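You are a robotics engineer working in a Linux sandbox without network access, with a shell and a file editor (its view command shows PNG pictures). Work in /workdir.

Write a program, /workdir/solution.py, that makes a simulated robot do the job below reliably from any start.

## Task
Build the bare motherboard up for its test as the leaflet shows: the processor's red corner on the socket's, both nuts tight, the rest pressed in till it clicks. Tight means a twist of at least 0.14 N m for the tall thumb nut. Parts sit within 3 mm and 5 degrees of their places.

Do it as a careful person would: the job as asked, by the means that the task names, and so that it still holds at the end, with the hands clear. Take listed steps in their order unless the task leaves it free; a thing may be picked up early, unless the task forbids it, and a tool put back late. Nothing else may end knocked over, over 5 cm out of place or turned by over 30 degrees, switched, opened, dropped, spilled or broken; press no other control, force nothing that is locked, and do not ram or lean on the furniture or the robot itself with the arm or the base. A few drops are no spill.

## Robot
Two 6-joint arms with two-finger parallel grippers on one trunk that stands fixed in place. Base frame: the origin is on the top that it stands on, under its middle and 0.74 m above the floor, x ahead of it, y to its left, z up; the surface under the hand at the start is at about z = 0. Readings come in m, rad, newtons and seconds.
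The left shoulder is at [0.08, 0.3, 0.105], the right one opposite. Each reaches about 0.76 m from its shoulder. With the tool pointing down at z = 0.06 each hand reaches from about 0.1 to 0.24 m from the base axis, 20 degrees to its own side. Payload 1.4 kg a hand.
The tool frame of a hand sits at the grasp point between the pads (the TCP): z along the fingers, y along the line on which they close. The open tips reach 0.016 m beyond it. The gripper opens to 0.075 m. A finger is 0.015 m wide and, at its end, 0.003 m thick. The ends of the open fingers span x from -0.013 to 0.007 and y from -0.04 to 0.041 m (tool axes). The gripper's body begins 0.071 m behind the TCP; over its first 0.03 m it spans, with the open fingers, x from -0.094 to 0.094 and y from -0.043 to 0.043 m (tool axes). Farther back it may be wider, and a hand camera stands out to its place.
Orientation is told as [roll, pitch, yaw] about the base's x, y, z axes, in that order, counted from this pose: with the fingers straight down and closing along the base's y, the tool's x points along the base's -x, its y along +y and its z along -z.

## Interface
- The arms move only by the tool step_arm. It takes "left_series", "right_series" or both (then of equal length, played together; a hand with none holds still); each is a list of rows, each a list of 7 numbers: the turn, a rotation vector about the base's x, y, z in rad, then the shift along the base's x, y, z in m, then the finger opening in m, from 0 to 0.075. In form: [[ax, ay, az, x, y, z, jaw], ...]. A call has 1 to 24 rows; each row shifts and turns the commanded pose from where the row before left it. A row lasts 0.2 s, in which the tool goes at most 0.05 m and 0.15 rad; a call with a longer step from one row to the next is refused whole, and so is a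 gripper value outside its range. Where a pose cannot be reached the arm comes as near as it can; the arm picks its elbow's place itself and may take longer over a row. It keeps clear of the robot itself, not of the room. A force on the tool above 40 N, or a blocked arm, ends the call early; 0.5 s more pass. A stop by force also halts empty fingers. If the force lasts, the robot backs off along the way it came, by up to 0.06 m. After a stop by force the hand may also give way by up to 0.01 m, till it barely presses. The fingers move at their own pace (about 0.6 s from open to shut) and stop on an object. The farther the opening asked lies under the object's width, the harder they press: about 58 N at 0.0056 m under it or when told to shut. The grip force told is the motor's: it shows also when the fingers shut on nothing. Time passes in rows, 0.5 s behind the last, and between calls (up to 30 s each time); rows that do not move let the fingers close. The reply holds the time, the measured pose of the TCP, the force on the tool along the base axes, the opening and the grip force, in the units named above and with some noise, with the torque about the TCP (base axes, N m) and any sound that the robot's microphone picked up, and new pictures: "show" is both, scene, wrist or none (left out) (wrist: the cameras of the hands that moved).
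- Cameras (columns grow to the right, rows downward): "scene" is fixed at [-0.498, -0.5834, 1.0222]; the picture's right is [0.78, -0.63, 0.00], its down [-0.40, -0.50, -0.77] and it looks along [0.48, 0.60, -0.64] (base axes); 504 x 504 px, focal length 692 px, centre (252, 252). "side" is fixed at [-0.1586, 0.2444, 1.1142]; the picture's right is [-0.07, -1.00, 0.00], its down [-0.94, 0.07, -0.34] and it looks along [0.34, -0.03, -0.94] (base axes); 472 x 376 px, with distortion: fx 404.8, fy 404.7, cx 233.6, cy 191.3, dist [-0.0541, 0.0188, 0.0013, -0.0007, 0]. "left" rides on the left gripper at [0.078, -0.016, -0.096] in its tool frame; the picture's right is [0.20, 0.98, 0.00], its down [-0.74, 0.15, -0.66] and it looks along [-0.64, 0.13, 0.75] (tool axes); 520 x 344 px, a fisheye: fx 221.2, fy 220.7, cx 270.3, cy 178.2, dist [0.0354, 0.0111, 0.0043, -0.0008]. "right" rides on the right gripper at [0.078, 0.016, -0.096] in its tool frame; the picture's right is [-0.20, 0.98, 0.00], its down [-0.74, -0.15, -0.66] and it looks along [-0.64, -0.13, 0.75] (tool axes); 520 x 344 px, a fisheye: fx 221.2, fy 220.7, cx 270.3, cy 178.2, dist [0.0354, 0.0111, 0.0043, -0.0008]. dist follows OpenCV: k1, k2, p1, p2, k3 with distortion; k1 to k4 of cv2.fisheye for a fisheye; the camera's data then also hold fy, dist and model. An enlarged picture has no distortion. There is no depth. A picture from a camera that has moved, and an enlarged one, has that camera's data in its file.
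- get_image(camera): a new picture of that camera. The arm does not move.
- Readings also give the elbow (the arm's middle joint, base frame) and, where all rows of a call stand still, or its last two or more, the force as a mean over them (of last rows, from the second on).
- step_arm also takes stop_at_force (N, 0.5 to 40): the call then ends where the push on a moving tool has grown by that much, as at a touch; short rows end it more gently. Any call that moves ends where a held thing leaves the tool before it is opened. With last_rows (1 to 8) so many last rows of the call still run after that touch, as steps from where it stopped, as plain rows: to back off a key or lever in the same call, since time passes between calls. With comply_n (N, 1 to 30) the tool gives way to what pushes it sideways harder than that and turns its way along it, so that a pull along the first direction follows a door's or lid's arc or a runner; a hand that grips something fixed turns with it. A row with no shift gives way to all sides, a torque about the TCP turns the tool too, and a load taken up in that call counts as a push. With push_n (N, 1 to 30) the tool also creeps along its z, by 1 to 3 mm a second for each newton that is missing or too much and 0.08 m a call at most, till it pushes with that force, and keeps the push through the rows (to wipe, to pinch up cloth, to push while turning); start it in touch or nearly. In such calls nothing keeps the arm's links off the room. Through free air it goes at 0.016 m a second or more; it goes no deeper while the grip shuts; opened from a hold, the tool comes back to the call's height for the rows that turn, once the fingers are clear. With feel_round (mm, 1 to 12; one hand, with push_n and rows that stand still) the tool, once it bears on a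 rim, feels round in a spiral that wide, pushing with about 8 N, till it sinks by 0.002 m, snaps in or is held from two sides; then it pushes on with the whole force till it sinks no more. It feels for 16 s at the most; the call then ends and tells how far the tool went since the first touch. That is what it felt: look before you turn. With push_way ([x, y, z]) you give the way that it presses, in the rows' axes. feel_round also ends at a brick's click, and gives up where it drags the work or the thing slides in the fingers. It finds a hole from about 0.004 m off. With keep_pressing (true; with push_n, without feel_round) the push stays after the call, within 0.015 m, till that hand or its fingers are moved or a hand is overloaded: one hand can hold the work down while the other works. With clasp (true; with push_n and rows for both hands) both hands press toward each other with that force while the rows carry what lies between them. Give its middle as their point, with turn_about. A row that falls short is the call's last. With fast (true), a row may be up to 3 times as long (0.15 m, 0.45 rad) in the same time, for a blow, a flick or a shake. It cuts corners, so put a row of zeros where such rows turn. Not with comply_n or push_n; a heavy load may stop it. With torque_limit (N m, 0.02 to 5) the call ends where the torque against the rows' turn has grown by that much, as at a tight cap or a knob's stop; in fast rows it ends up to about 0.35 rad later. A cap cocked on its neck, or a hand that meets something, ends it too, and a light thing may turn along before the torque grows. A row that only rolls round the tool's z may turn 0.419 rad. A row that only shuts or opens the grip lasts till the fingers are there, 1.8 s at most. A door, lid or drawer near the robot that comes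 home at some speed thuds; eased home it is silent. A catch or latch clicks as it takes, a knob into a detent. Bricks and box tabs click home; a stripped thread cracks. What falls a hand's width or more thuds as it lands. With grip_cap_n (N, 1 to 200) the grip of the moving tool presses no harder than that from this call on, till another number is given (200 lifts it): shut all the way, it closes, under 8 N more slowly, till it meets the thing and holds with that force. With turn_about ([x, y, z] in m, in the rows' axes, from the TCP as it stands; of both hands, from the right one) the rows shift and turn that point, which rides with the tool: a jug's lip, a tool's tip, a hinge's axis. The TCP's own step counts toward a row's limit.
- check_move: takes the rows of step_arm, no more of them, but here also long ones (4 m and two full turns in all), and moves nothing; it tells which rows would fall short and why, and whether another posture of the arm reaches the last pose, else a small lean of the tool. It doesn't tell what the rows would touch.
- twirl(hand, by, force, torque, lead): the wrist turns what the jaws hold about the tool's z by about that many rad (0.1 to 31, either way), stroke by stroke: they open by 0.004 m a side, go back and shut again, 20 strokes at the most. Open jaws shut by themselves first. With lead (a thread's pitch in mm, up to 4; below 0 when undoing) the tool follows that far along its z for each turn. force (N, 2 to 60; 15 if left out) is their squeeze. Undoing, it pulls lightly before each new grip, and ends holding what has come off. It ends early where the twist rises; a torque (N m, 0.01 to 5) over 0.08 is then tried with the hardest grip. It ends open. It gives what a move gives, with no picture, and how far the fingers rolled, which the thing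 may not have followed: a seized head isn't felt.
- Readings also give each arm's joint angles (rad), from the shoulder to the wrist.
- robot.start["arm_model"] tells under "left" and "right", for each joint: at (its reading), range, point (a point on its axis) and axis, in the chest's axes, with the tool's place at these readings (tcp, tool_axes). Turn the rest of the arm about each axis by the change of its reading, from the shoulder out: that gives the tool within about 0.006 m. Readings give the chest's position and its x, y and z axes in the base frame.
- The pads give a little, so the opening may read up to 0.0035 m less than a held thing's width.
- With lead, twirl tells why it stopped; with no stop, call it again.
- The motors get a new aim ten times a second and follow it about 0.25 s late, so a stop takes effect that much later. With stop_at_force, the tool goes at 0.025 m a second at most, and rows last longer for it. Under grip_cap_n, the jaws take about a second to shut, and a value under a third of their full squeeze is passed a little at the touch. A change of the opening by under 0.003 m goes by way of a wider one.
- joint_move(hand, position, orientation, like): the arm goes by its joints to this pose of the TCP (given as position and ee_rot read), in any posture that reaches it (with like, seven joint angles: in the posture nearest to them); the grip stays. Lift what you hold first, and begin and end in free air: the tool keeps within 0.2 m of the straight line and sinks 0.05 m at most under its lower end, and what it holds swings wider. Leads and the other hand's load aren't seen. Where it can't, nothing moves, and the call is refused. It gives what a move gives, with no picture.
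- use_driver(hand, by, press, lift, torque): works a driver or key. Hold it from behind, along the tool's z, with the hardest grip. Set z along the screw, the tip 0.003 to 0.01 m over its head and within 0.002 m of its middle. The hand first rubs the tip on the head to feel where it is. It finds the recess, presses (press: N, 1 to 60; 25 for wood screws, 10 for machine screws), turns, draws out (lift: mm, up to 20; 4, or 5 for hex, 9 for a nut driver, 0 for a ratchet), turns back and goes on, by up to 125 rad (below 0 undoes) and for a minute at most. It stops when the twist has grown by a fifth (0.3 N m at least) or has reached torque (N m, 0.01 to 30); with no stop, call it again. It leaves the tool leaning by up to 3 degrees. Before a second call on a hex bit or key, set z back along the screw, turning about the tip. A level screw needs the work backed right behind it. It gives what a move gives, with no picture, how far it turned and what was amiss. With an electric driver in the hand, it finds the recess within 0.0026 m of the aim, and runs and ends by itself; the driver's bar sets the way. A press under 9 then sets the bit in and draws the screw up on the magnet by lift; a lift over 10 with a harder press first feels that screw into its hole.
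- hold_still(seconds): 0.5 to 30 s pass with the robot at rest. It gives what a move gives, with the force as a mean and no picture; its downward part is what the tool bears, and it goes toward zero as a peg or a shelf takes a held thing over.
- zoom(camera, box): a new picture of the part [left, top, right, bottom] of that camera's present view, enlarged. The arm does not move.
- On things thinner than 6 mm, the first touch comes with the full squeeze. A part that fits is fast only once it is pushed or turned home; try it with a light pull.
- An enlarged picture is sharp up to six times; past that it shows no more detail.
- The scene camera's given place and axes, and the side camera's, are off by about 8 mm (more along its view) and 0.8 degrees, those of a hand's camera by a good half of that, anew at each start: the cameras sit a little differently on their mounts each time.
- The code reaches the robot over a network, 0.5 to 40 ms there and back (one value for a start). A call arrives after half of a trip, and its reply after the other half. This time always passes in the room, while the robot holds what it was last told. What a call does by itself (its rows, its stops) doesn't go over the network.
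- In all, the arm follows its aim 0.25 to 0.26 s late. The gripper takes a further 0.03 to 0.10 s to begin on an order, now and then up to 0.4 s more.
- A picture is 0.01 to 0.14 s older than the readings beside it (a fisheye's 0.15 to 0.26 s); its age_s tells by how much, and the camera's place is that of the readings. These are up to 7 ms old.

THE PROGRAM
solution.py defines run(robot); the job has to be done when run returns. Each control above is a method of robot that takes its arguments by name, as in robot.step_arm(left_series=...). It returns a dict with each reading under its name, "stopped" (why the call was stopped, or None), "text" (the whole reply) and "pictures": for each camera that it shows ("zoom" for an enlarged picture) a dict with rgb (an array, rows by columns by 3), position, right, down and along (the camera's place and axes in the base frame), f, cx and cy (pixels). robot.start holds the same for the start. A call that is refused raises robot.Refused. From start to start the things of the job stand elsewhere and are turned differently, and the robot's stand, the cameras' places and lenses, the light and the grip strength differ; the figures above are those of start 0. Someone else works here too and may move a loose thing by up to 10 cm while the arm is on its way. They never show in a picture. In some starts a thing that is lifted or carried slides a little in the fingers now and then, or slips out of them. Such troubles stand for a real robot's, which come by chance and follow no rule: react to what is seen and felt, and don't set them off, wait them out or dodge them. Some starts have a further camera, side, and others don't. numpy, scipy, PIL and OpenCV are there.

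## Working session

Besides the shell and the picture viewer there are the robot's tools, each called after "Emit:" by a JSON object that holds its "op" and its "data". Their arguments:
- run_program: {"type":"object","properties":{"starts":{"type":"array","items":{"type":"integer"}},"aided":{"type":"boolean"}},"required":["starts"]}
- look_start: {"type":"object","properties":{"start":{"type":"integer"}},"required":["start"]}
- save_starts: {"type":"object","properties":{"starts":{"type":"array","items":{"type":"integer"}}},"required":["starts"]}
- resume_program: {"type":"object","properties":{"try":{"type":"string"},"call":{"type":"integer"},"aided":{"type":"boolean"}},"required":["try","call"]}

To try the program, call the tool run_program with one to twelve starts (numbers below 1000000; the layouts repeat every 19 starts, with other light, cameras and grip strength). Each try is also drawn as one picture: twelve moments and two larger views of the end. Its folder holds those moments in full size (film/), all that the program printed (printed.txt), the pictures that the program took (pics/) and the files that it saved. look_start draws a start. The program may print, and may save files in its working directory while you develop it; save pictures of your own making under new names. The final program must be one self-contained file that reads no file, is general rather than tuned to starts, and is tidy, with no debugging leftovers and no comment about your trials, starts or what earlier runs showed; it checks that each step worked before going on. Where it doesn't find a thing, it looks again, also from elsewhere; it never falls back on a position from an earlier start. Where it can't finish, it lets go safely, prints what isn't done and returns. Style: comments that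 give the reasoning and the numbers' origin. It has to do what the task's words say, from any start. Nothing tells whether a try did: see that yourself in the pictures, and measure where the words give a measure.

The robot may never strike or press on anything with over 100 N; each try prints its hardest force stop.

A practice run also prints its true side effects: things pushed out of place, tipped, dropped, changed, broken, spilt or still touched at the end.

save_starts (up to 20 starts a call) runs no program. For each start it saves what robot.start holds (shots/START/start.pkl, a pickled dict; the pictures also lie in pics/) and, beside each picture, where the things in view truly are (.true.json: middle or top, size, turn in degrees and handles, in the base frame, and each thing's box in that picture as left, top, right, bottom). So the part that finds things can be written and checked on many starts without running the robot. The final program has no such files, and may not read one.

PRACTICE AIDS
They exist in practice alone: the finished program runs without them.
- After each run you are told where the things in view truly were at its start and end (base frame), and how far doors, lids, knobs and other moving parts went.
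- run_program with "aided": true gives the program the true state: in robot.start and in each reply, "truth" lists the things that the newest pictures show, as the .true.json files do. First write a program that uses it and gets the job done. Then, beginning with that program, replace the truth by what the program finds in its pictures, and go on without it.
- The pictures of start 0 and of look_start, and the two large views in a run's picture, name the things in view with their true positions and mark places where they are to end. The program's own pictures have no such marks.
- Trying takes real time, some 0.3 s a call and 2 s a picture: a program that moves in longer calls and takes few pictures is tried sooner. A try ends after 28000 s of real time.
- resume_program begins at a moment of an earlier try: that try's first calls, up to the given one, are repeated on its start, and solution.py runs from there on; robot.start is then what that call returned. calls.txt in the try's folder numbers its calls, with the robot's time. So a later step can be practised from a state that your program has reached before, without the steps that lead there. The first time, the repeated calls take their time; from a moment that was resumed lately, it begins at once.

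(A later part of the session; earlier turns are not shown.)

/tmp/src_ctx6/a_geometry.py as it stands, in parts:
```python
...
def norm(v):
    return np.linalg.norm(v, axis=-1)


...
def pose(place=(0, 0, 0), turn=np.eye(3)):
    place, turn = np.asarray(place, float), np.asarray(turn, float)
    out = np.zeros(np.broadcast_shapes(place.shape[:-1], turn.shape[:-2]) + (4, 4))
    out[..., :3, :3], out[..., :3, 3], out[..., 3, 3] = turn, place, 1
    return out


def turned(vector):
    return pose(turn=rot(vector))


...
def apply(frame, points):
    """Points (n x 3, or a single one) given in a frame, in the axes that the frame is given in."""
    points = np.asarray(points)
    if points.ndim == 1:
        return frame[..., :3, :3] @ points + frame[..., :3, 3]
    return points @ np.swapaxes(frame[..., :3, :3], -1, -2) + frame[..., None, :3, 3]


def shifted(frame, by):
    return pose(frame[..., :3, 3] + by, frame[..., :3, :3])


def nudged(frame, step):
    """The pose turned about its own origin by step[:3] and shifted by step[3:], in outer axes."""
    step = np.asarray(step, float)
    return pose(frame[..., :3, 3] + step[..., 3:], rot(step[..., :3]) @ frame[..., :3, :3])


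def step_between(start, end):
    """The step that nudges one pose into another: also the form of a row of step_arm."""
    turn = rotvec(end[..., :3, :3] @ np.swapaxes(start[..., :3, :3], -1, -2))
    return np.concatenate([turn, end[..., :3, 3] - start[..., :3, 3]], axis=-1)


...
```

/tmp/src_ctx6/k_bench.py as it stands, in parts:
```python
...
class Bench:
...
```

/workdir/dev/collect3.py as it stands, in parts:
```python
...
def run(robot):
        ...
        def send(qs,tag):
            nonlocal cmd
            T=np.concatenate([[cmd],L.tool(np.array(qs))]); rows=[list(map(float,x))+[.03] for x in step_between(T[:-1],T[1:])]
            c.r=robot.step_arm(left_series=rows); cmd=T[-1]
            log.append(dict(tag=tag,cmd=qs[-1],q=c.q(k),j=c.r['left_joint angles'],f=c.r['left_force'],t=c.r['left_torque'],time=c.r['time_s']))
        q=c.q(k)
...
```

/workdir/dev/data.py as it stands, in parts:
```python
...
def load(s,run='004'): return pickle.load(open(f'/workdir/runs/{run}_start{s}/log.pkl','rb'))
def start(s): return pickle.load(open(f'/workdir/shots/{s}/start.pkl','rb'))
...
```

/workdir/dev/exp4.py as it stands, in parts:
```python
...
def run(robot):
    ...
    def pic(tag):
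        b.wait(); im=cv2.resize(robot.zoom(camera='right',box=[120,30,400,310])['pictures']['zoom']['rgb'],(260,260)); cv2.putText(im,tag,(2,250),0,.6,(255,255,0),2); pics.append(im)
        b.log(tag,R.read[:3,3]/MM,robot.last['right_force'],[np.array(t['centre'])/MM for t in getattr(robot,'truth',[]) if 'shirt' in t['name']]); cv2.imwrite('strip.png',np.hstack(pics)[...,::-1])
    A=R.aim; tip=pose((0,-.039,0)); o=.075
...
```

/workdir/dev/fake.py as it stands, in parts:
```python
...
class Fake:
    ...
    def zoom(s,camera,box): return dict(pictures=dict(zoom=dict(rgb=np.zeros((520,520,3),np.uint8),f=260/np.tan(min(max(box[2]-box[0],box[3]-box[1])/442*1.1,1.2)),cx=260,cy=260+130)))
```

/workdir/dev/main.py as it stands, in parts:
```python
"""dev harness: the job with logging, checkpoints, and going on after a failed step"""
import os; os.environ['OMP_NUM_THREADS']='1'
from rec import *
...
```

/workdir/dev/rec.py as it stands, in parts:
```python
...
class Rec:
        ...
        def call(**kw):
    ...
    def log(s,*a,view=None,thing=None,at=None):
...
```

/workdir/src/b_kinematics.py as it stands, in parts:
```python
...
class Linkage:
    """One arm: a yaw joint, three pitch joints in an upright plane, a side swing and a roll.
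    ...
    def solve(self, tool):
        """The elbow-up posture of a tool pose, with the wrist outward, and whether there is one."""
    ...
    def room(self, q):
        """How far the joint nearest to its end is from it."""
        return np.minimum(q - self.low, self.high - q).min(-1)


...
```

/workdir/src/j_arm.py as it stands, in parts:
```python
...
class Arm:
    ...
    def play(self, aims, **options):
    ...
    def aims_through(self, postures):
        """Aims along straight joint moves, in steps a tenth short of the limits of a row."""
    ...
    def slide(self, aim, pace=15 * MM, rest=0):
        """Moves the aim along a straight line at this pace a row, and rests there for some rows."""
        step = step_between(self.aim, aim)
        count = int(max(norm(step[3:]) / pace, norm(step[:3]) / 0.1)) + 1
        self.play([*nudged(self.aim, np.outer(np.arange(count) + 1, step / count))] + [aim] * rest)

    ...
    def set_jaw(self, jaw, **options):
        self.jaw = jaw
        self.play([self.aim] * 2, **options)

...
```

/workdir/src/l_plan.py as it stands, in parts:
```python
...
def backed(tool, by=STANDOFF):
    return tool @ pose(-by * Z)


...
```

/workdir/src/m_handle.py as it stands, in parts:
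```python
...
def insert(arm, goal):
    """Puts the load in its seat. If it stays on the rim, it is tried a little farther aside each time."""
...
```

View /workdir/runs/014_start33/strip.png

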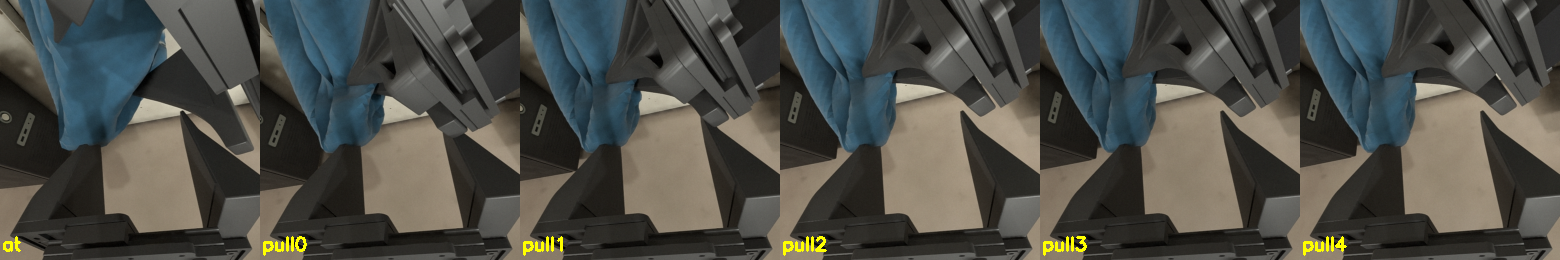

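```bash
cd /workdir; cat runs/014_start33/log.txt | cut -c1-220; ls shots/4 shots/4/pics; python3 - <<'E'
import json,glob
for s in (4,14,15,0,12):
    for f in glob.glob(f'shots/{s}/pics/*scene*.true.json'):
        d=json.load(open(f))
        d=d if isinstance(d,list) else d.get('things',d)
        for t in d:
            if 'shirt' in t['name']: print(s,t)
E
python3 - <<'E'
import cv2,glob,numpy as np
rows=[]
for s in (4,14,15):
    a=cv2.imread(glob.glob(f'/workdir/shots/{s}/pics/*scene.png')[0]); b=cv2.imread(glob.glob(f'/workdir/shots/{s}/pics/*right.png')[0])
    rows.append(np.vstack([a,cv2.resize(b,(504,333))]))
cv2.imwrite('/tmp/m.png',np.hstack(rows))
E
```

```text
#1 t1 c1 21 [-1.1  0.9  1.  -0.4  0.  -0. ] True 0.73
#6 t11 c1 at [ 408.9 -311.2  238.2] [1.2, -2.3, -1.6] [array([ 359., -340.,   65.])]
#10 t19 c1 pull0 [ 398.3 -298.   256.1] [0.7, -1.4, -3.5] [array([ 365., -345.,   73.])]
#13 t21 c1 pull1 [ 396.2 -297.8  279. ] [0.5, -1.8, -5.0] [array([ 371., -350.,   83.])]
#16 t23 c1 pull2 [ 400.8 -297.9  297.8] [-0.6, -0.9, -7.1] [array([ 377., -353.,   92.])]
#17 t24 c1   > step_arm {} right hand out of reach, approached as far as the arm can: row 1 (row 1: joint 4 at its end (1 is at the shoulder); short by 0.01 m and 0.017 rad)
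#19 t25 c1 pull3 [ 400.9 -297.9  297.9] [-1.8, -0.8, -7.1] [array([ 377., -353.,   93.])]
#20 t26 c1   > step_arm {} right hand out of reach, approached as far as the arm can: row 2 (row 2: joint 4 at its end (1 is at the shoulder); short by 0.01 m and 0.017 rad)
#22 t27 c1 pull4 [ 400.5 -297.7  303.1] [1.0, -1.2, -4.7] [array([ 380., -353.,   95.])]
#23 t29 c1   > step_arm {} stopped in row 3 (left hand): the arm was blocked; the commanded pose is now the measured one
shots/4:
pics
start.pkl

shots/4/pics:
000_left.json
000_left.png
000_left.true.json
000_right.json
000_right.png
000_right.true.json
000_scene.json
000_scene.png
000_scene.true.json
000_side.json
000_side.png
000_side.true.json
4 {'name': 'blue staff t-shirt', 'centre': [0.344, -0.326, 0.041], 'corners': [[0.436, -0.389, 0.009], [0.411, -0.243, 0.049], [0.236, -0.244, 0.002], [0.269, -0.466, 0.008]], 'top_z': 0.134, 'own_corners': [[0.232, -0.323, 0.002], [0.338, -0.296, 0.002], [0.253, -0.448, 0.013], [0.257, -0.255, 0.001]], 'lies_open': 0.13, 'neck': [0.439, -0.349, 0.004], 'box': [381, 393, 504, 504]}
14 {'name': 'blue staff t-shirt', 'centre': [0.342, -0.323, 0.041], 'corners': [[0.436, -0.389, 0.009], [0.407, -0.241, 0.038], [0.236, -0.244, 0.002], [0.27, -0.466, 0.008]], 'top_z': 0.135, 'own_corners': [[0.232, -0.323, 0.002], [0.338, -0.296, 0.002], [0.253, -0.448, 0.013], [0.257, -0.256, 0.001]], 'lies_open': 0.13, 'neck': [0.439, -0.348, 0.004], 'box': [376, 304, 469, 411]}
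15 {'name': 'blue staff t-shirt', 'centre': [0.34, -0.324, 0.041], 'corners': [[0.436, -0.389, 0.01], [0.404, -0.241, 0.043], [0.235, -0.244, 0.002], [0.269, -0.467, 0.008]], 'top_z': 0.126, 'own_corners': [[0.232, -0.323, 0.002], [0.338, -0.296, 0.002], [0.252, -0.448, 0.013], [0.257, -0.256, 0.001]], 'lies_open': 0.13, 'neck': [0.438, -0.348, 0.004], 'box': [416, 376, 504, 500]}
12 {'name': 'blue staff t-shirt', 'centre': [0.327, -0.367, 0.043], 'corners': [[0.411, -0.466, 0.002], [0.392, -0.29, 0.057], [0.237, -0.295, 0.003], [0.264, -0.514, 0.008]], 'top_z': 0.134, 'own_corners': [[0.233, -0.373, 0.003], [0.337, -0.347, 0.002], [0.248, -0.496, 0.012], [0.258, -0.306, 0.001]], 'lies_open': 0.12, 'neck': [0.437, -0.397, 0.005], 'box': [360, 287, 444, 386]}
```

View /tmp/m.png

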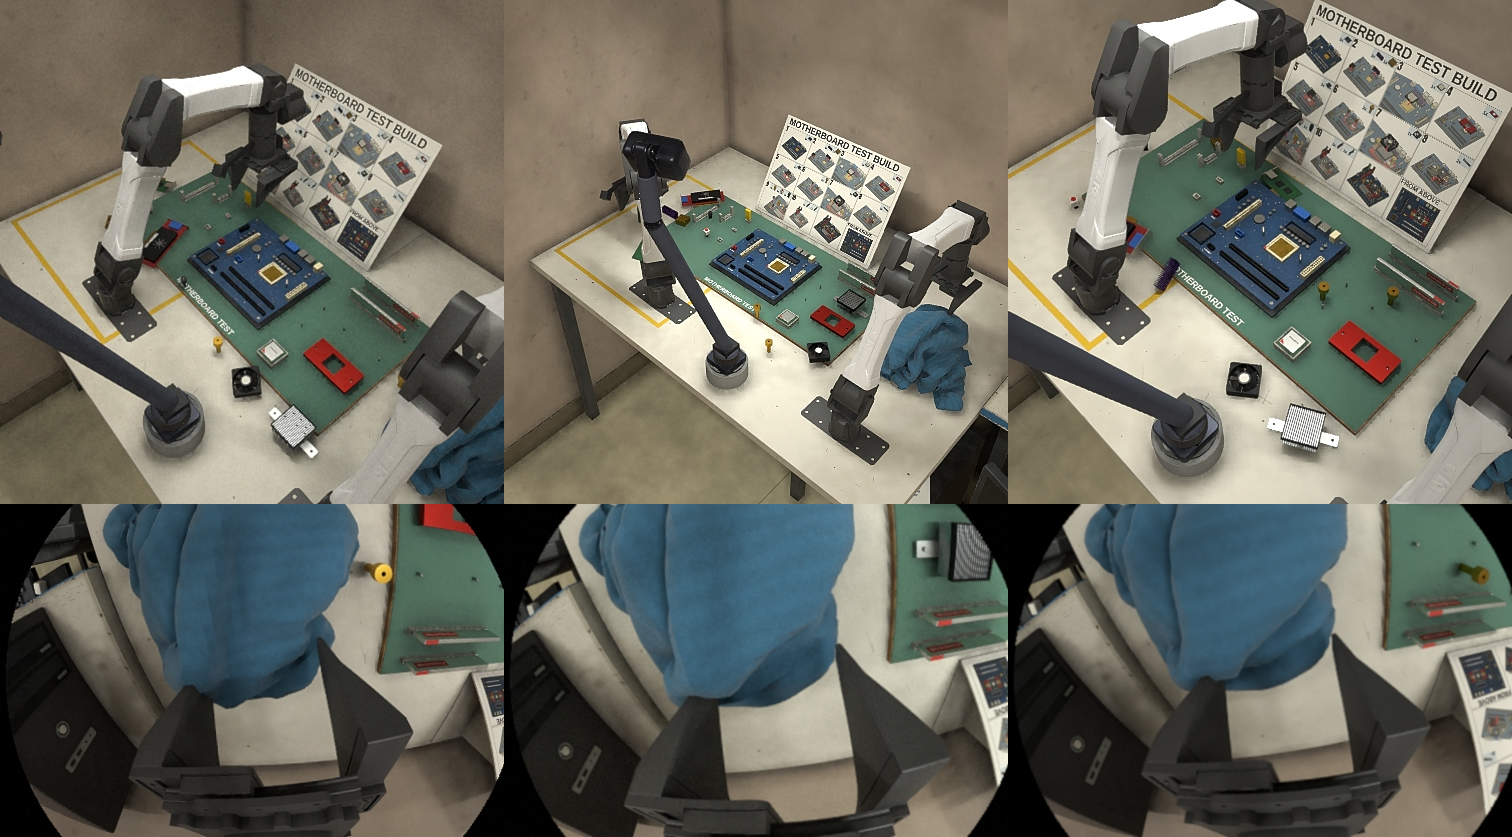

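```bash
cd /workdir; ls runs/014_start4; cat > /tmp/face.py <<'E'
import sys; sys.path.insert(0,'/workdir/dev')
from rec import *
from m_handle import *
np.set_printoptions(precision=2,suppress=True,linewidth=200)
st=pickle.load(open('/workdir/shots/4/start.pkl','rb'))
L,R=[Linkage(st['arm_model'][s],np.array(st['chest position'])) for s in('left','right')]
print(L.low,L.high,L.lengths,L.wrist,L.reach_out)
D=np.diag([-1.,1,-1])
def tool(p,az,el,roll=0): return pose(p,rot(Z*az)@rot(-Y*(np.pi/2+el))@D@rot(Z*roll))
S=pose((-.008,-.042,-.012))
for s in ((.40,-.335,.22),(.37,-.31,.22),(.34,-.30,.22)):
  s=np.array(s); print(s)
  for az in (.6,.9,1.1,1.3,1.57,1.8):
    for el in (0,-.3,-.6):
        d=tool(s,az,el)[:3,2]
        rr=[(lambda q,ok:R.room(q) if ok else -9)(*R.solve(backed(tool(s,az,el,ro)@inv(S),by))) for ro in (0,-1.2,1.2) for by in (0,.05)]
        ll=[(lambda q,ok:L.room(q) if ok else -9)(*L.solve(backed(tool(s,az+np.pi,-el,ro),by))) for ro in (0,-1.2,1.2) for by in (0.05,.1)]
        print(az,el,np.array(rr),np.array(ll))
E
python3 /tmp/face.py
```

```text
calls.txt
film
film.png
log.txt
pics
printed.txt
replies.pkl
solution.py
strip.png
v
[-3.02 -1.54  0.25 -1.3  -1.4  -2.06] [2.58 2.06 2.81 1.78 1.4  2.06] [0.26 0.25 0.07] [-0.04 -0.   -0.17] 0.020000999975001255
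[ 0.4  -0.34  0.22]
0.6 0 [0.37 0.14 0.22 0.15 0.25 0.06] [-9 -9 -9 -9 -9 -9]
0.6 -0.3 [0.5  0.33 0.41 0.14 0.4  0.27] [-9 -9 -9 -9 -9 -9]
0.6 -0.6 [ 0.72  0.58  0.17 -0.04  0.65  0.5 ] [-9 -9 -9 -9 -9 -9]
0.9 0 [-0.05 -1.08 -0.05 -0.69 -0.07 -1.09] [-9 -9 -9 -9 -9 -9]
0.9 -0.3 [ 0.18  0.11 -0.32 -0.97  0.17  0.1 ] [-9 -9 -9 -9 -9 -9]
0.9 -0.6 [ 0.46  0.13 -0.41 -0.71  0.38  0.07] [-9 -9 -9 -9 -9 -9]
1.1 0 [-1.08 -1.08 -0.75 -0.77 -1.15 -1.17] [-9.   -9.   -9.   -9.    0.13  0.09]
1.1 -0.3 [ 0.03 -0.45 -1.07 -0.67 -0.   -0.49] [-9.   -9.   -9.   -9.    0.04  0.19]
1.1 -0.6 [ 0.12 -0.21 -0.84 -1.08  0.06 -0.27] [-9 -9 -9 -9 -9 -9]
1.3 0 [-1.08 -1.08 -0.81 -0.86 -1.23 -1.29] [-0.09  0.3  -9.   -9.    0.42  0.34]
1.3 -0.3 [-0.5  -0.76 -0.6  -0.58 -0.56 -0.9 ] [ 0.24  0.38 -9.   -9.    0.41  0.22]
1.3 -0.6 [-0.21 -0.51 -0.97 -0.79 -0.27 -0.63] [-9.    0.06 -9.   -9.    0.07 -0.15]
1.57 0 [-1.13 -1.22 -0.92 -1.   -1.83 -1.63] [0.57 0.65 0.39 0.6  0.78 0.72]
1.57 -0.3 [-0.84 -1.04 -0.66 -0.84 -1.04 -9.  ] [0.55 0.36 0.47 0.4  0.43 0.25]
1.57 -0.6 [-0.56 -0.84 -0.63 -0.69 -0.7  -9.  ] [ 0.12 -0.09 -0.1   0.06  0.05 -0.16]
1.8 0 [-1.24 -1.8  -1.02 -1.17 -1.6  -9.  ] [0.78 0.99 0.73 0.86 0.86 0.86]
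1.8 -0.3 [-1.03 -1.84 -0.84 -1.07 -9.   -9.  ] [0.53 0.35 0.52 0.33 0.44 0.27]
1.8 -0.6 [-0.78 -9.   -0.65 -0.96 -9.   -9.  ] [ 0.09 -0.11  0.18 -0.05  0.07 -0.14]
[ 0.37 -0.31  0.22]
0.6 0 [0.34 0.14 0.11 0.06 0.27 0.05] [-9 -9 -9 -9 -9 -9]
0.6 -0.3 [0.56 0.35 0.42 0.16 0.43 0.28] [-9 -9 -9 -9 -9 -9]
0.6 -0.6 [0.78 0.56 0.25 0.01 0.68 0.5 ] [-9 -9 -9 -9 -9 -9]
0.9 0 [-0.02 -1.08 -0.02 -0.64 -0.06 -1.03] [-9.   -9.   -9.   -9.   -0.05 -0.14]
0.9 -0.3 [ 0.2   0.1  -0.25 -1.01  0.19  0.13] [-9 -9 -9 -9 -9 -9]
0.9 -0.6 [ 0.5   0.15 -0.35 -0.7   0.43  0.12] [-9 -9 -9 -9 -9 -9]
1.1 0 [-1.08 -1.08 -0.68 -0.7  -1.08 -1.09] [-0.1   0.07 -9.   -9.    0.18  0.09]
1.1 -0.3 [ 0.11 -0.43 -1.04 -0.65  0.12 -0.41] [ 0.02  0.18 -9.   -9.    0.18 -0.04]
1.1 -0.6 [ 0.18 -0.18 -0.79 -1.08  0.15 -0.18] [-9.   -9.   -9.   -9.   -0.11 -0.29]
1.3 0 [-1.08 -1.08 -0.74 -0.77 -1.13 -1.17] [0.39 0.31 0.2  0.27 0.43 0.34]
1.3 -0.3 [-0.42 -0.7  -0.62 -0.53 -0.43 -0.76] [0.41 0.22 0.25 0.31 0.27 0.09]
1.3 -0.6 [-0.14 -0.45 -1.   -0.8  -0.16 -0.48] [-0.01 -0.21 -9.   -9.   -0.14 -0.33]
1.57 0 [-1.08 -1.11 -0.82 -0.89 -1.23 -1.32] [0.73 0.67 0.67 0.6  0.8  0.73]
1.57 -0.3 [-0.75 -0.93 -0.57 -0.73 -0.85 -1.1 ] [0.42 0.26 0.44 0.26 0.32 0.15]
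1.57 -0.6 [-0.48 -0.72 -0.65 -0.59 -0.52 -0.87] [-0.04 -0.24  0.07 -0.14 -0.1  -0.29]
1.8 0 [-1.12 -1.23 -0.91 -1.01 -1.33 -1.68] [1.03 0.95 0.86 0.86 0.86 0.82]
1.8 -0.3 [-0.91 -1.1  -0.72 -0.9  -1.07 -9.  ] [0.42 0.26 0.4  0.23 0.34 0.17]
1.8 -0.6 [-0.67 -0.93 -0.55 -0.77 -0.78 -9.  ] [-0.04 -0.24  0.01 -0.19 -0.07 -0.27]
[ 0.34 -0.3   0.22]
0.6 0 [ 0.29  0.06  0.05  0.02  0.24 -0.02] [-9 -9 -9 -9 -9 -9]
0.6 -0.3 [0.56 0.31 0.37 0.01 0.42 0.24] [-9 -9 -9 -9 -9 -9]
0.6 -0.6 [ 0.77  0.49  0.25 -0.05  0.68  0.44] [-9 -9 -9 -9 -9 -9]
0.9 0 [-0.06 -1.08 -0.06 -0.62 -0.09 -1.  ] [-9.   -9.   -9.   -9.   -0.03 -0.12]
0.9 -0.3 [ 0.19 -0.1  -0.35 -0.93  0.18 -0.02] [-9.   -9.   -9.   -9.   -0.03 -9.  ]
0.9 -0.6 [ 0.45  0.07 -0.39 -0.81  0.41  0.08] [-9 -9 -9 -9 -9 -9]
1.1 0 [-1.08 -1.08 -0.64 -0.66 -1.03 -1.04] [ 0.18  0.09 -9.    0.08  0.21  0.12]
1.1 -0.3 [ 0.02 -0.51 -1.01 -0.55  0.06 -0.46] [ 0.27  0.05 -9.   -0.11  0.1  -0.11]
1.1 -0.6 [ 0.14 -0.23 -0.84 -0.99  0.14 -0.2 ] [-0.05 -0.24 -9.   -9.   -0.27 -0.44]
1.3 0 [-1.08 -1.08 -0.69 -0.72 -1.07 -1.11] [0.42 0.33 0.38 0.3  0.46 0.38]
1.3 -0.3 [-0.45 -0.71 -0.57 -0.54 -0.42 -0.74] [0.33 0.15 0.4  0.2  0.2  0.03]
1.3 -0.6 [-0.16 -0.47 -0.96 -0.74 -0.14 -0.45] [-0.13 -0.32  0.08 -0.15 -0.23 -0.42]
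1.57 0 [-1.08 -1.08 -0.76 -0.82 -1.15 -1.21] [0.77 0.7  0.7  0.63 0.84 0.78]
1.57 -0.3 [-0.72 -0.88 -0.54 -0.69 -0.78 -0.99] [0.36 0.2  0.36 0.19 0.26 0.1 ]
1.57 -0.6 [-0.46 -0.7  -0.63 -0.57 -0.46 -0.75] [-0.12 -0.31 -0.04 -0.24 -0.17 -0.37]
1.8 0 [-1.08 -1.14 -0.83 -0.92 -1.22 -1.33] [0.98 0.92 0.86 0.83 0.86 0.79]
1.8 -0.3 [-0.86 -1.01 -0.67 -0.82 -0.96 -1.18] [0.37 0.22 0.33 0.17 0.29 0.13]
1.8 -0.6 [-0.64 -0.85 -0.51 -0.71 -0.68 -0.99] [-0.11 -0.31 -0.08 -0.28 -0.14 -0.34]
```

```bash
cd /workdir; cat > dev/exp5.py <<'E'
import os; os.environ['OMP_NUM_THREADS']='1'
from rec import *
from m_handle import *
D=np.diag([-1.,1,-1])
def tool(p,az,el,roll=0): return pose(p,rot(Z*az)@rot(-Y*(np.pi/2+el))@D@rot(Z*roll))
S=pose((-.008,-.042,-.012))
def run(robot):
    st=int(os.getcwd().split('start')[-1].split('_')[0]); robot=Rec(robot); b=Bench(robot); L,R=b.arms; pics=[]
    class Enough(BaseException): pass
    def watch():
        if time.time()-robot.t0>1100: raise Enough()
    robot.watch=watch
    def pic(tag):
        im=cv2.resize(robot.zoom(camera='right',box=[120,30,400,310])['pictures']['zoom']['rgb'],(200,200)); cv2.putText(im,tag,(2,190),0,.5,(255,255,0),1); pics.append(im)
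        b.log(tag,'R',(R.read@S)[:3,3]/MM,robot.last['right_force'],'L',L.read[:3,3]/MM,robot.last['left_force'],L.opening/MM,[np.array(t['centre'])/MM for t in getattr(robot,'truth',[]) if 'shirt' in t['name']]); cv2.imwrite('strip.png',np.hstack(pics)[...,::-1])
    def both(l,r,n,**kw):
        rows={}
        for a,T in ((L,l),(R,r)):
            if T is not None:
                s=step_between(a.aim,T); rows.update(a.rows(nudged(a.aim,np.outer(np.arange(n)+1,s/n))))
        rep=b.call('step_arm',**rows,**kw)
        for a,T in ((L,l),(R,r)):
            if T is not None: a.aim=a.read if rep['stopped'] or (a.side+' hand out of reach') in rep['text'] else T
        return not rep['stopped']
    def force(): return max(norm(np.array(robot.last[s+'_force'])) for s in('left','right'))
    v={61:1,71:2,72:3,99:4,90:5,91:6,118:7,109:8}[st]
    try:
        s0=(R.read@S)[:3,3]; s=np.array([.385,-.32,.235])
        if v==7:
            R.jaw=.004; tip=pose((0,0,.016)); R.slide(pose([.39,-.325,.012],D)@inv(tip),.02); pic('down')
            for k,t in enumerate((-.5,-.9)):
                T=pose([.39,-.325,-.012],rot(X*t)@D)@inv(tip); R.slide(T,.02); pic('tilt')
                for o in (.025,.05,.075):
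                    R.jaw=o; R.slide(T@pose((0,-o/2,0)),.01); pic('o%d'%(o/MM))
                R.slide(shifted(R.aim,.05*Z),.02); R.jaw=.004; R.slide(pose([.39,-.325,.1],D)@inv(tip),.03); pic('up'); R.slide(pose([.39,-.325,.012],D)@inv(tip),.02)
            R.jaw=.075; R.slide(tool(s,0,-1.17)@inv(S),.04); pic('end'); return
        R.slide(tool(s,0,-1.17)@inv(S),.04); p=apply(R.read,np.array([0,-.039,.016]))+([-.02,.005,-.03] if v!=8 else [-.005,0.005,.008]); d=p-L.linkage.foot; az=np.arctan2(d[1],d[0])
        if v==8: az+=.6
        T=tool(p,az,.05,0); q=L.linkage.solve(backed(T,.15))[0]
        L.play(L.aims_through([Arm.RESTING,np.r_[q[0],Arm.RESTING[1:3],.5,0,0],q])); L.slide(T,.03); L.set_jaw(0); pic('at')
        if v in (1,2,6):
            d=tool(p,1.0,-.3)[:3,2]; p2=p+[0,0.01,-.015]
            both(tool(p2,1.3+np.pi,.1),tool(p2-.05*d,.7,-.5)@inv(S),9); pic('line')
            if v==2:
                for k in range(3):
                    a,c=L.aim,R.aim; both(shifted(a,(.04+.02*k)*d),shifted(c,-(.03+.015*k)*d),1,fast=True); pic('jerk'); both(a,c,3)
            else:
                for k in range(8):
                    ok=both(shifted(L.aim,.014*d),shifted(R.aim,-.009*d),1); 
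                    if v==6 and k>1:
                        c=R.aim
                        for w in (.4,0,-.4,0): both(None,c@S@turned(Z*w)@inv(S),3)
                    pic('tug%d'%k)
                    if not ok: break
        if v==3:
            both(tool(p,1.3+np.pi,.0),tool(p+[-.045,-.015,.02],0,-.4)@inv(S),8); pic('line')
            for k in range(7):
                ok=both(shifted(L.aim,[.018,.008,0]),shifted(R.aim,[-.006,0,.003]),1); pic('tug%d'%k)
                if not ok: break
        if v in (4,8):
            for k in range(8):
                ok=both(shifted(backed(L.aim,.02),-.012*Z*(v==8)),shifted(R.aim,[0,-.008,.006*(v==8)]),1); pic('tug%d'%k)
                if not ok: break
        if v==5:
            for k in range(8):
                ok=both(nudged(L.aim,np.r_[-.05*L.aim[:3,1]*-1,0,0,-.02]),nudged(R.aim,[0,-.04,0,0,0,.012]),1); pic('tug%d'%k)
                if not ok: break
        both(L.read,R.read,5); L.set_jaw(.06); L.slide(backed(shifted(L.aim,.03*Z),.12),.04); pic('end')
    except Enough: b.log('wall')
E
cat > solution.py <<'E'
import sys; sys.path.insert(0,'/workdir/dev')
import exp5
def run(robot): exp5.run(robot)
E
```

```text
(no output)
```

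Emit:
{"op": "run_program", "data": {"starts": [61,71,72,99,90,91,118,109], "aided": true}}

```text
start 61: the program ran to its end; ended at 29 s after 28 calls; force stops 0; side effects: rig ram1 is still touched; staff tee is still touched; picture: runs/017_start61/film.png
truly, at the start (base frame, m): test processor middle [0.215, -0.003, 0.027], turned -90.0 degrees; socket frame middle [0.283, -0.093, 0.023], turned -90.0 degrees; heat sink cooler middle [0.147, -0.133, 0.016], turned -88.0 degrees; tall thumb nut middle [0.357, -0.192, 0.019], turned -128.0 degrees; tall thumb nut middle [0.149, 0.076, 0.019], turned -130.0 degrees; clip-on fan middle [0.144, -0.014, 0.014], turned 144.0 degrees; silver memory stick middle [0.469, -0.07, 0.031], turned -90.0 degrees; silver memory stick middle [0.427, -0.07, 0.031], turned -90.0 degrees; graphics card middle [0.214, 0.377, 0.018], turned 0.0 degrees; network card middle [0.331, 0.562, 0.004], turned -65.0 degrees; square heat sink middle [0.166, 0.5, 0.017], turned -140.0 degrees; long heat sink middle [0.249, 0.55, 0.011], turned -165.0 degrees; boot stick middle [0.445, 0.347, 0.035], turned -90.0 degrees; buzzer middle [0.186, 0.241, 0.024], turned 85.0 degrees; start button plug middle [0.252, 0.48, 0.025], turned -122.0 degrees; blue staff t-shirt middle [0.341, -0.324, 0.041], its own corners (two of the hem, then the upper outer ends) [[0.232, -0.323, 0.002], [0.338, -0.296, 0.002], [0.252, -0.448, 0.013], [0.257, -0.256, 0.001]], the middle of its top edge [0.438, -0.348, 0.004], 13% lying open
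truly, at the end (base frame, m): test processor middle [0.215, -0.003, 0.027], turned -90.0 degrees; socket frame middle [0.283, -0.093, 0.023], turned -90.0 degrees; heat sink cooler middle [0.147, -0.133, 0.016], turned -88.0 degrees; tall thumb nut middle [0.149, 0.076, 0.019], turned -130.0 degrees; clip-on fan middle [0.144, -0.014, 0.014], turned 144.0 degrees; silver memory stick middle [0.469, -0.07, 0.031], turned -90.0 degrees; silver memory stick middle [0.43, -0.07, 0.031], turned -90.0 degrees; graphics card middle [0.214, 0.377, 0.018], turned 0.0 degrees; network card middle [0.331, 0.562, 0.004], turned -65.0 degrees; square heat sink middle [0.166, 0.5, 0.017], turned -140.0 degrees; long heat sink middle [0.249, 0.55, 0.011], turned -165.0 degrees; boot stick middle [0.445, 0.347, 0.035], turned -90.0 degrees; buzzer middle [0.186, 0.241, 0.024], turned 85.0 degrees; start button plug middle [0.252, 0.48, 0.025], turned -122.0 degrees; blue staff t-shirt middle [0.339, -0.323, 0.049], its own corners (two of the hem, then the upper outer ends) [[0.233, -0.315, 0.004], [0.342, -0.295, 0.002], [0.253, -0.446, 0.013], [0.259, -0.247, 0.001]], the middle of its top edge [0.442, -0.353, 0.003], 12% lying open; test stand motherboard middle [0.33, 0.175, 0.034], turned -90.0 degrees

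start 71: the program ran to its end; ended at 26 s after 21 calls; force stops 0; side effects: staff tee is still touched; picture: runs/017_start71/film.png
truly, at the start (base frame, m): test processor middle [0.215, -0.003, 0.027], turned -90.0 degrees; socket frame middle [0.283, -0.093, 0.023], turned -90.0 degrees; heat sink cooler middle [0.36, -0.093, 0.028], turned -90.0 degrees; tall thumb nut middle [0.116, -0.028, 0.019], turned 18.0 degrees; tall thumb nut middle [0.177, 0.066, 0.031], turned 10.0 degrees; clip-on fan middle [0.182, -0.129, 0.02], turned -132.0 degrees; silver memory stick middle [0.469, -0.07, 0.031], turned -90.0 degrees; silver memory stick middle [0.427, -0.07, 0.031], turned -90.0 degrees; graphics card middle [0.434, 0.53, 0.014], turned -90.0 degrees; network card middle [0.155, 0.477, 0.013], turned -162.0 degrees; square heat sink middle [0.312, 0.488, 0.021], turned 16.0 degrees; long heat sink middle [0.321, 0.556, 0.011], turned -88.0 degrees; boot stick middle [0.445, 0.347, 0.035], turned -90.0 degrees; buzzer middle [0.381, 0.442, 0.024], turned -23.0 degrees; start button plug middle [0.314, 0.389, 0.025], turned 81.0 degrees; blue staff t-shirt middle [0.343, -0.324, 0.041], its own corners (two of the hem, then the upper outer ends) [[0.232, -0.323, 0.002], [0.338, -0.297, 0.002], [0.253, -0.448, 0.013], [0.257, -0.256, 0.001]], the middle of its top edge [0.439, -0.349, 0.004], 13% lying open
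truly, at the end (base frame, m): test processor middle [0.215, -0.003, 0.027], turned -90.0 degrees; socket frame middle [0.283, -0.093, 0.023], turned -90.0 degrees; heat sink cooler middle [0.36, -0.093, 0.028], turned -90.0 degrees; tall thumb nut middle [0.116, -0.028, 0.019], turned 18.0 degrees; tall thumb nut middle [0.177, 0.066, 0.031], turned 10.0 degrees; clip-on fan middle [0.182, -0.129, 0.02], turned -132.0 degrees; silver memory stick middle [0.469, -0.07, 0.031], turned -90.0 degrees; silver memory stick middle [0.427, -0.07, 0.031], turned -90.0 degrees; graphics card middle [0.434, 0.53, 0.014], turned -90.0 degrees; network card middle [0.155, 0.477, 0.013], turned -162.0 degrees; square heat sink middle [0.312, 0.488, 0.021], turned 16.0 degrees; long heat sink middle [0.321, 0.556, 0.011], turned -88.0 degrees; boot stick middle [0.445, 0.347, 0.035], turned -90.0 degrees; buzzer middle [0.381, 0.442, 0.024], turned -23.0 degrees; start button plug middle [0.314, 0.389, 0.025], turned 81.0 degrees; blue staff t-shirt middle [0.353, -0.326, 0.047], its own corners (two of the hem, then the upper outer ends) [[0.241, -0.318, 0.002], [0.343, -0.295, 0.002], [0.253, -0.443, 0.013], [0.26, -0.249, 0.001]], the middle of its top edge [0.444, -0.355, 0.003], 13% lying open

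start 72: the program ran to its end; ended at 25 s after 26 calls; force stops 0; side effects: staff tee is still touched; picture: runs/017_start72/film.png
truly, at the start (base frame, m): test processor middle [0.215, -0.003, 0.027], turned -90.0 degrees; socket frame middle [0.283, -0.093, 0.023], turned -90.0 degrees; heat sink cooler middle [0.125, -0.108, 0.016], turned -62.0 degrees; tall thumb nut middle [0.389, -0.064, 0.031], turned 168.0 degrees; tall thumb nut middle [0.318, 0.023, 0.031], turned -166.0 degrees; clip-on fan middle [0.123, 0.012, 0.008], turned 37.0 degrees; silver memory stick middle [0.469, -0.07, 0.031], turned -90.0 degrees; silver memory stick middle [0.427, -0.07, 0.031], turned -90.0 degrees; graphics card middle [0.168, 0.393, 0.017], turned -12.0 degrees; network card middle [0.454, 0.25, 0.02], turned 142.0 degrees; square heat sink middle [0.46, 0.427, 0.021], turned 155.0 degrees; long heat sink middle [0.166, 0.244, 0.02], turned -166.0 degrees; boot stick middle [0.445, 0.347, 0.035], turned -90.0 degrees; buzzer middle [0.349, 0.534, 0.012], turned -40.0 degrees; blue staff t-shirt middle [0.341, -0.324, 0.041], its own corners (two of the hem, then the upper outer ends) [[0.232, -0.324, 0.002], [0.338, -0.296, 0.002], [0.253, -0.448, 0.013], [0.256, -0.256, 0.001]], the middle of its top edge [0.439, -0.348, 0.004], 13% lying open; test stand motherboard middle [0.33, 0.175, 0.034], turned -90.0 degrees
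truly, at the end (base frame, m): test processor middle [0.215, -0.003, 0.027], turned -90.0 degrees; socket frame middle [0.283, -0.093, 0.023], turned -90.0 degrees; heat sink cooler middle [0.125, -0.108, 0.016], turned -62.0 degrees; tall thumb nut middle [0.389, -0.064, 0.031], turned 168.0 degrees; tall thumb nut middle [0.318, 0.023, 0.031], turned -166.0 degrees; clip-on fan middle [0.123, 0.012, 0.008], turned 37.0 degrees; silver memory stick middle [0.469, -0.07, 0.031], turned -90.0 degrees; silver memory stick middle [0.427, -0.07, 0.031], turned -90.0 degrees; graphics card middle [0.168, 0.393, 0.017], turned -12.0 degrees; network card middle [0.454, 0.25, 0.02], turned 142.0 degrees; square heat sink middle [0.46, 0.427, 0.021], turned 155.0 degrees; long heat sink middle [0.166, 0.244, 0.02], turned -166.0 degrees; boot stick middle [0.445, 0.347, 0.035], turned -90.0 degrees; buzzer middle [0.349, 0.534, 0.012], turned -40.0 degrees; start button plug middle [0.154, 0.504, 0.013], turned 166.0 degrees; blue staff t-shirt middle [0.346, -0.32, 0.059], its own corners (two of the hem, then the upper outer ends) [[0.259, -0.286, 0.001], [0.342, -0.295, 0.002], [0.254, -0.445, 0.013], [0.288, -0.222, 0.001]], the middle of its top edge [0.442, -0.353, 0.003], 12% lying open

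start 99: the program ran to its end; ended at 23 s after 26 calls; force stops 0; side effects: staff tee was pushed out of place; staff tee is still touched; picture: runs/017_start99/film.png
truly, at the start (base frame, m): test processor middle [0.215, -0.003, 0.027], turned -90.0 degrees; socket frame middle [0.283, -0.093, 0.023], turned -90.0 degrees; heat sink cooler middle [0.147, -0.133, 0.016], turned -88.0 degrees; tall thumb nut middle [0.357, -0.192, 0.019], turned -128.0 degrees; tall thumb nut middle [0.149, 0.076, 0.019], turned -130.0 degrees; clip-on fan middle [0.144, -0.014, 0.014], turned 144.0 degrees; silver memory stick middle [0.469, -0.07, 0.031], turned -90.0 degrees; silver memory stick middle [0.427, -0.07, 0.031], turned -90.0 degrees; graphics card middle [0.214, 0.377, 0.018], turned 0.0 degrees; network card middle [0.331, 0.562, 0.004], turned -65.0 degrees; square heat sink middle [0.166, 0.5, 0.017], turned -140.0 degrees; long heat sink middle [0.249, 0.55, 0.011], turned -165.0 degrees; boot stick middle [0.445, 0.347, 0.035], turned -90.0 degrees; buzzer middle [0.186, 0.241, 0.024], turned 85.0 degrees; start button plug middle [0.252, 0.48, 0.025], turned -122.0 degrees; blue staff t-shirt middle [0.344, -0.324, 0.041], its own corners (two of the hem, then the upper outer ends) [[0.232, -0.323, 0.002], [0.339, -0.296, 0.002], [0.254, -0.448, 0.013], [0.257, -0.256, 0.001]], the middle of its top edge [0.44, -0.349, 0.004], 13% lying open
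truly, at the end (base frame, m): test processor middle [0.215, -0.003, 0.027], turned -90.0 degrees; socket frame middle [0.283, -0.093, 0.023], turned -90.0 degrees; heat sink cooler middle [0.147, -0.133, 0.016], turned -88.0 degrees; tall thumb nut middle [0.149, 0.076, 0.019], turned -130.0 degrees; clip-on fan middle [0.144, -0.014, 0.014], turned 144.0 degrees; silver memory stick middle [0.469, -0.07, 0.031], turned -90.0 degrees; silver memory stick middle [0.427, -0.07, 0.031], turned -90.0 degrees; graphics card middle [0.214, 0.377, 0.018], turned 0.0 degrees; network card middle [0.331, 0.562, 0.004], turned -65.0 degrees; long heat sink middle [0.249, 0.55, 0.011], turned -165.0 degrees; boot stick middle [0.445, 0.347, 0.035], turned -90.0 degrees; buzzer middle [0.186, 0.241, 0.024], turned 85.0 degrees; start button plug middle [0.252, 0.48, 0.025], turned -122.0 degrees; blue staff t-shirt middle [0.317, -0.267, 0.053], its own corners (two of the hem, then the upper outer ends) [[0.211, -0.269, 0.002], [0.308, -0.269, 0.002], [0.301, -0.442, 0.013], [0.226, -0.202, 0.001]], the middle of its top edge [0.417, -0.273, 0.003], 13% lying open; test stand motherboard middle [0.33, 0.175, 0.034], turned -90.0 degrees; green job board middle [0.335, 0.175, 0.021], turned -90.0 degrees

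start 90: the program ran to its end; ended at 25 s after 20 calls; force stops 0; side effects: staff tee was pushed out of place; staff tee is still touched; picture: runs/017_start90/film.png
truly, at the start (base frame, m): test processor middle [0.215, -0.003, 0.027], turned -90.0 degrees; socket frame middle [0.283, -0.093, 0.023], turned -90.0 degrees; heat sink cooler middle [0.36, -0.093, 0.028], turned -90.0 degrees; tall thumb nut middle [0.116, -0.028, 0.019], turned 18.0 degrees; tall thumb nut middle [0.177, 0.066, 0.031], turned 10.0 degrees; clip-on fan middle [0.182, -0.129, 0.02], turned -132.0 degrees; silver memory stick middle [0.469, -0.07, 0.031], turned -90.0 degrees; silver memory stick middle [0.427, -0.07, 0.031], turned -90.0 degrees; graphics card middle [0.434, 0.53, 0.014], turned -90.0 degrees; network card middle [0.155, 0.477, 0.013], turned -162.0 degrees; square heat sink middle [0.312, 0.488, 0.021], turned 16.0 degrees; long heat sink middle [0.321, 0.556, 0.011], turned -88.0 degrees; boot stick middle [0.445, 0.347, 0.035], turned -90.0 degrees; buzzer middle [0.381, 0.442, 0.024], turned -23.0 degrees; start button plug middle [0.314, 0.389, 0.025], turned 81.0 degrees; blue staff t-shirt middle [0.343, -0.323, 0.041], its own corners (two of the hem, then the upper outer ends) [[0.232, -0.323, 0.002], [0.338, -0.297, 0.002], [0.253, -0.448, 0.013], [0.257, -0.256, 0.001]], the middle of its top edge [0.439, -0.348, 0.004], 13% lying open
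truly, at the end (base frame, m): test processor middle [0.215, -0.003, 0.027], turned -90.0 degrees; socket frame middle [0.283, -0.093, 0.023], turned -90.0 degrees; heat sink cooler middle [0.36, -0.093, 0.028], turned -90.0 degrees; tall thumb nut middle [0.116, -0.028, 0.019], turned 18.0 degrees; tall thumb nut middle [0.177, 0.066, 0.031], turned 10.0 degrees; clip-on fan middle [0.182, -0.129, 0.02], turned -132.0 degrees; silver memory stick middle [0.469, -0.07, 0.031], turned -90.0 degrees; silver memory stick middle [0.427, -0.07, 0.031], turned -90.0 degrees; graphics card middle [0.434, 0.53, 0.014], turned -90.0 degrees; network card middle [0.155, 0.477, 0.013], turned -162.0 degrees; square heat sink middle [0.312, 0.488, 0.021], turned 16.0 degrees; long heat sink middle [0.321, 0.556, 0.011], turned -88.0 degrees; boot stick middle [0.445, 0.347, 0.035], turned -90.0 degrees; buzzer middle [0.381, 0.442, 0.024], turned -23.0 degrees; start button plug middle [0.314, 0.389, 0.025], turned 81.0 degrees; blue staff t-shirt middle [0.357, -0.333, 0.065], its own corners (two of the hem, then the upper outer ends) [[0.257, -0.332, 0.001], [0.344, -0.296, 0.002], [0.258, -0.444, 0.016], [0.257, -0.255, 0.001]], the middle of its top edge [0.444, -0.355, 0.003], 12% lying open

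start 91: the program ran to its end; ended at 53 s after 52 calls; force stops 0; side effects: rig ram1 is still touched; staff tee is still touched; picture: runs/017_start91/film.png
truly, at the start (base frame, m): test processor middle [0.215, -0.003, 0.027], turned -90.0 degrees; socket frame middle [0.283, -0.093, 0.023], turned -90.0 degrees; heat sink cooler middle [0.125, -0.108, 0.016], turned -62.0 degrees; tall thumb nut middle [0.389, -0.064, 0.031], turned 168.0 degrees; tall thumb nut middle [0.318, 0.023, 0.031], turned -166.0 degrees; clip-on fan middle [0.123, 0.012, 0.008], turned 37.0 degrees; silver memory stick middle [0.469, -0.07, 0.031], turned -90.0 degrees; silver memory stick middle [0.427, -0.07, 0.031], turned -90.0 degrees; graphics card middle [0.168, 0.393, 0.017], turned -12.0 degrees; network card middle [0.454, 0.25, 0.02], turned 142.0 degrees; square heat sink middle [0.46, 0.427, 0.021], turned 155.0 degrees; long heat sink middle [0.166, 0.244, 0.02], turned -166.0 degrees; boot stick middle [0.445, 0.347, 0.035], turned -90.0 degrees; buzzer middle [0.349, 0.534, 0.012], turned -40.0 degrees; blue staff t-shirt middle [0.341, -0.324, 0.041], its own corners (two of the hem, then the upper outer ends) [[0.232, -0.324, 0.002], [0.338, -0.297, 0.002], [0.252, -0.448, 0.013], [0.257, -0.256, 0.001]], the middle of its top edge [0.438, -0.348, 0.004], 13% lying open; test stand motherboard middle [0.33, 0.175, 0.034], turned -90.0 degrees
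truly, at the end (base frame, m): test processor middle [0.215, -0.003, 0.027], turned -90.0 degrees; socket frame middle [0.283, -0.093, 0.023], turned -90.0 degrees; heat sink cooler middle [0.125, -0.108, 0.016], turned -62.0 degrees; tall thumb nut middle [0.389, -0.064, 0.031], turned 168.0 degrees; tall thumb nut middle [0.318, 0.023, 0.031], turned -166.0 degrees; clip-on fan middle [0.123, 0.012, 0.008], turned 37.0 degrees; silver memory stick middle [0.469, -0.07, 0.031], turned -90.0 degrees; silver memory stick middle [0.43, -0.07, 0.031], turned -90.0 degrees; graphics card middle [0.168, 0.393, 0.017], turned -12.0 degrees; network card middle [0.454, 0.25, 0.02], turned 142.0 degrees; square heat sink middle [0.46, 0.427, 0.021], turned 155.0 degrees; long heat sink middle [0.166, 0.244, 0.02], turned -166.0 degrees; boot stick middle [0.445, 0.347, 0.035], turned -90.0 degrees; buzzer middle [0.349, 0.534, 0.012], turned -40.0 degrees; start button plug middle [0.154, 0.504, 0.013], turned 166.0 degrees; blue staff t-shirt middle [0.338, -0.324, 0.05], its own corners (two of the hem, then the upper outer ends) [[0.238, -0.313, 0.002], [0.341, -0.296, 0.002], [0.253, -0.445, 0.013], [0.258, -0.249, 0.001]], the middle of its top edge [0.442, -0.352, 0.003], 12% lying open

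start 118: the program ran to its end; ended at 23 s after 28 calls; force stops 0; side effects: staff tee was pushed out of place; staff tee is still touched; picture: runs/017_start118/film.png
truly, at the start (base frame, m): test processor middle [0.215, -0.003, 0.027], turned -90.0 degrees; socket frame middle [0.283, -0.093, 0.023], turned -90.0 degrees; heat sink cooler middle [0.147, -0.133, 0.016], turned -88.0 degrees; tall thumb nut middle [0.357, -0.192, 0.019], turned -128.0 degrees; tall thumb nut middle [0.149, 0.076, 0.019], turned -130.0 degrees; clip-on fan middle [0.144, -0.014, 0.014], turned 144.0 degrees; silver memory stick middle [0.469, -0.07, 0.031], turned -90.0 degrees; silver memory stick middle [0.427, -0.07, 0.031], turned -90.0 degrees; graphics card middle [0.214, 0.377, 0.018], turned 0.0 degrees; network card middle [0.331, 0.562, 0.004], turned -65.0 degrees; square heat sink middle [0.166, 0.5, 0.017], turned -140.0 degrees; long heat sink middle [0.249, 0.55, 0.011], turned -165.0 degrees; boot stick middle [0.445, 0.347, 0.035], turned -90.0 degrees; buzzer middle [0.186, 0.241, 0.024], turned 85.0 degrees; start button plug middle [0.252, 0.48, 0.025], turned -122.0 degrees; blue staff t-shirt middle [0.342, -0.324, 0.041], its own corners (two of the hem, then the upper outer ends) [[0.232, -0.323, 0.002], [0.338, -0.296, 0.002], [0.254, -0.449, 0.013], [0.257, -0.256, 0.001]], the middle of its top edge [0.439, -0.348, 0.004], 13% lying open
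truly, at the end (base frame, m): test processor middle [0.215, -0.003, 0.027], turned -90.0 degrees; socket frame middle [0.283, -0.093, 0.023], turned -90.0 degrees; heat sink cooler middle [0.147, -0.133, 0.016], turned -88.0 degrees; tall thumb nut middle [0.357, -0.192, 0.019], turned -128.0 degrees; tall thumb nut middle [0.149, 0.076, 0.019], turned -130.0 degrees; clip-on fan middle [0.144, -0.014, 0.014], turned 144.0 degrees; silver memory stick middle [0.469, -0.07, 0.031], turned -90.0 degrees; silver memory stick middle [0.427, -0.07, 0.031], turned -90.0 degrees; graphics card middle [0.214, 0.377, 0.018], turned 0.0 degrees; network card middle [0.331, 0.562, 0.004], turned -65.0 degrees; square heat sink middle [0.166, 0.5, 0.017], turned -140.0 degrees; long heat sink middle [0.249, 0.55, 0.011], turned -165.0 degrees; boot stick middle [0.445, 0.347, 0.035], turned -90.0 degrees; buzzer middle [0.186, 0.241, 0.024], turned 85.0 degrees; start button plug middle [0.252, 0.48, 0.025], turned -122.0 degrees; test stand motherboard middle [0.33, 0.175, 0.034], turned -90.0 degrees

start 109: the program ran to its end; ended at 20 s after 26 calls; force stops 0; side effects: staff tee was pushed out of place; staff tee is still touched; picture: runs/017_start109/film.png
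truly, at the start (base frame, m): test processor middle [0.215, -0.003, 0.027], turned -90.0 degrees; socket frame middle [0.283, -0.093, 0.023], turned -90.0 degrees; heat sink cooler middle [0.36, -0.093, 0.028], turned -90.0 degrees; tall thumb nut middle [0.116, -0.028, 0.019], turned 18.0 degrees; tall thumb nut middle [0.177, 0.066, 0.031], turned 10.0 degrees; clip-on fan middle [0.182, -0.129, 0.02], turned -132.0 degrees; silver memory stick middle [0.469, -0.07, 0.031], turned -90.0 degrees; silver memory stick middle [0.427, -0.07, 0.031], turned -90.0 degrees; graphics card middle [0.434, 0.53, 0.014], turned -90.0 degrees; network card middle [0.155, 0.477, 0.013], turned -162.0 degrees; square heat sink middle [0.312, 0.488, 0.021], turned 16.0 degrees; long heat sink middle [0.321, 0.556, 0.011], turned -88.0 degrees; boot stick middle [0.445, 0.347, 0.035], turned -90.0 degrees; buzzer middle [0.381, 0.442, 0.024], turned -23.0 degrees; start button plug middle [0.314, 0.389, 0.025], turned 81.0 degrees; blue staff t-shirt middle [0.343, -0.323, 0.041], its own corners (two of the hem, then the upper outer ends) [[0.232, -0.323, 0.002], [0.338, -0.296, 0.002], [0.253, -0.448, 0.013], [0.257, -0.256, 0.001]], the middle of its top edge [0.439, -0.349, 0.004], 13% lying open
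truly, at the end (base frame, m): test processor middle [0.215, -0.003, 0.027], turned -90.0 degrees; socket frame middle [0.283, -0.093, 0.023], turned -90.0 degrees; heat sink cooler middle [0.36, -0.093, 0.028], turned -90.0 degrees; tall thumb nut middle [0.116, -0.028, 0.019], turned 18.0 degrees; tall thumb nut middle [0.177, 0.066, 0.031], turned 10.0 degrees; clip-on fan middle [0.182, -0.129, 0.02], turned -132.0 degrees; silver memory stick middle [0.469, -0.07, 0.031], turned -90.0 degrees; silver memory stick middle [0.427, -0.07, 0.031], turned -90.0 degrees; graphics card middle [0.434, 0.53, 0.014], turned -90.0 degrees; network card middle [0.155, 0.477, 0.013], turned -162.0 degrees; square heat sink middle [0.312, 0.488, 0.021], turned 16.0 degrees; long heat sink middle [0.321, 0.556, 0.011], turned -88.0 degrees; boot stick middle [0.445, 0.347, 0.035], turned -90.0 degrees; buzzer middle [0.381, 0.442, 0.024], turned -23.0 degrees; start button plug middle [0.314, 0.389, 0.025], turned 81.0 degrees; blue staff t-shirt middle [0.352, -0.351, 0.074], its own corners (two of the hem, then the upper outer ends) [[0.248, -0.325, 0.003], [0.34, -0.295, 0.002], [0.253, -0.447, 0.013], [0.257, -0.255, 0.001]], the middle of its top edge [0.441, -0.352, 0.004], 13% lying open
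```

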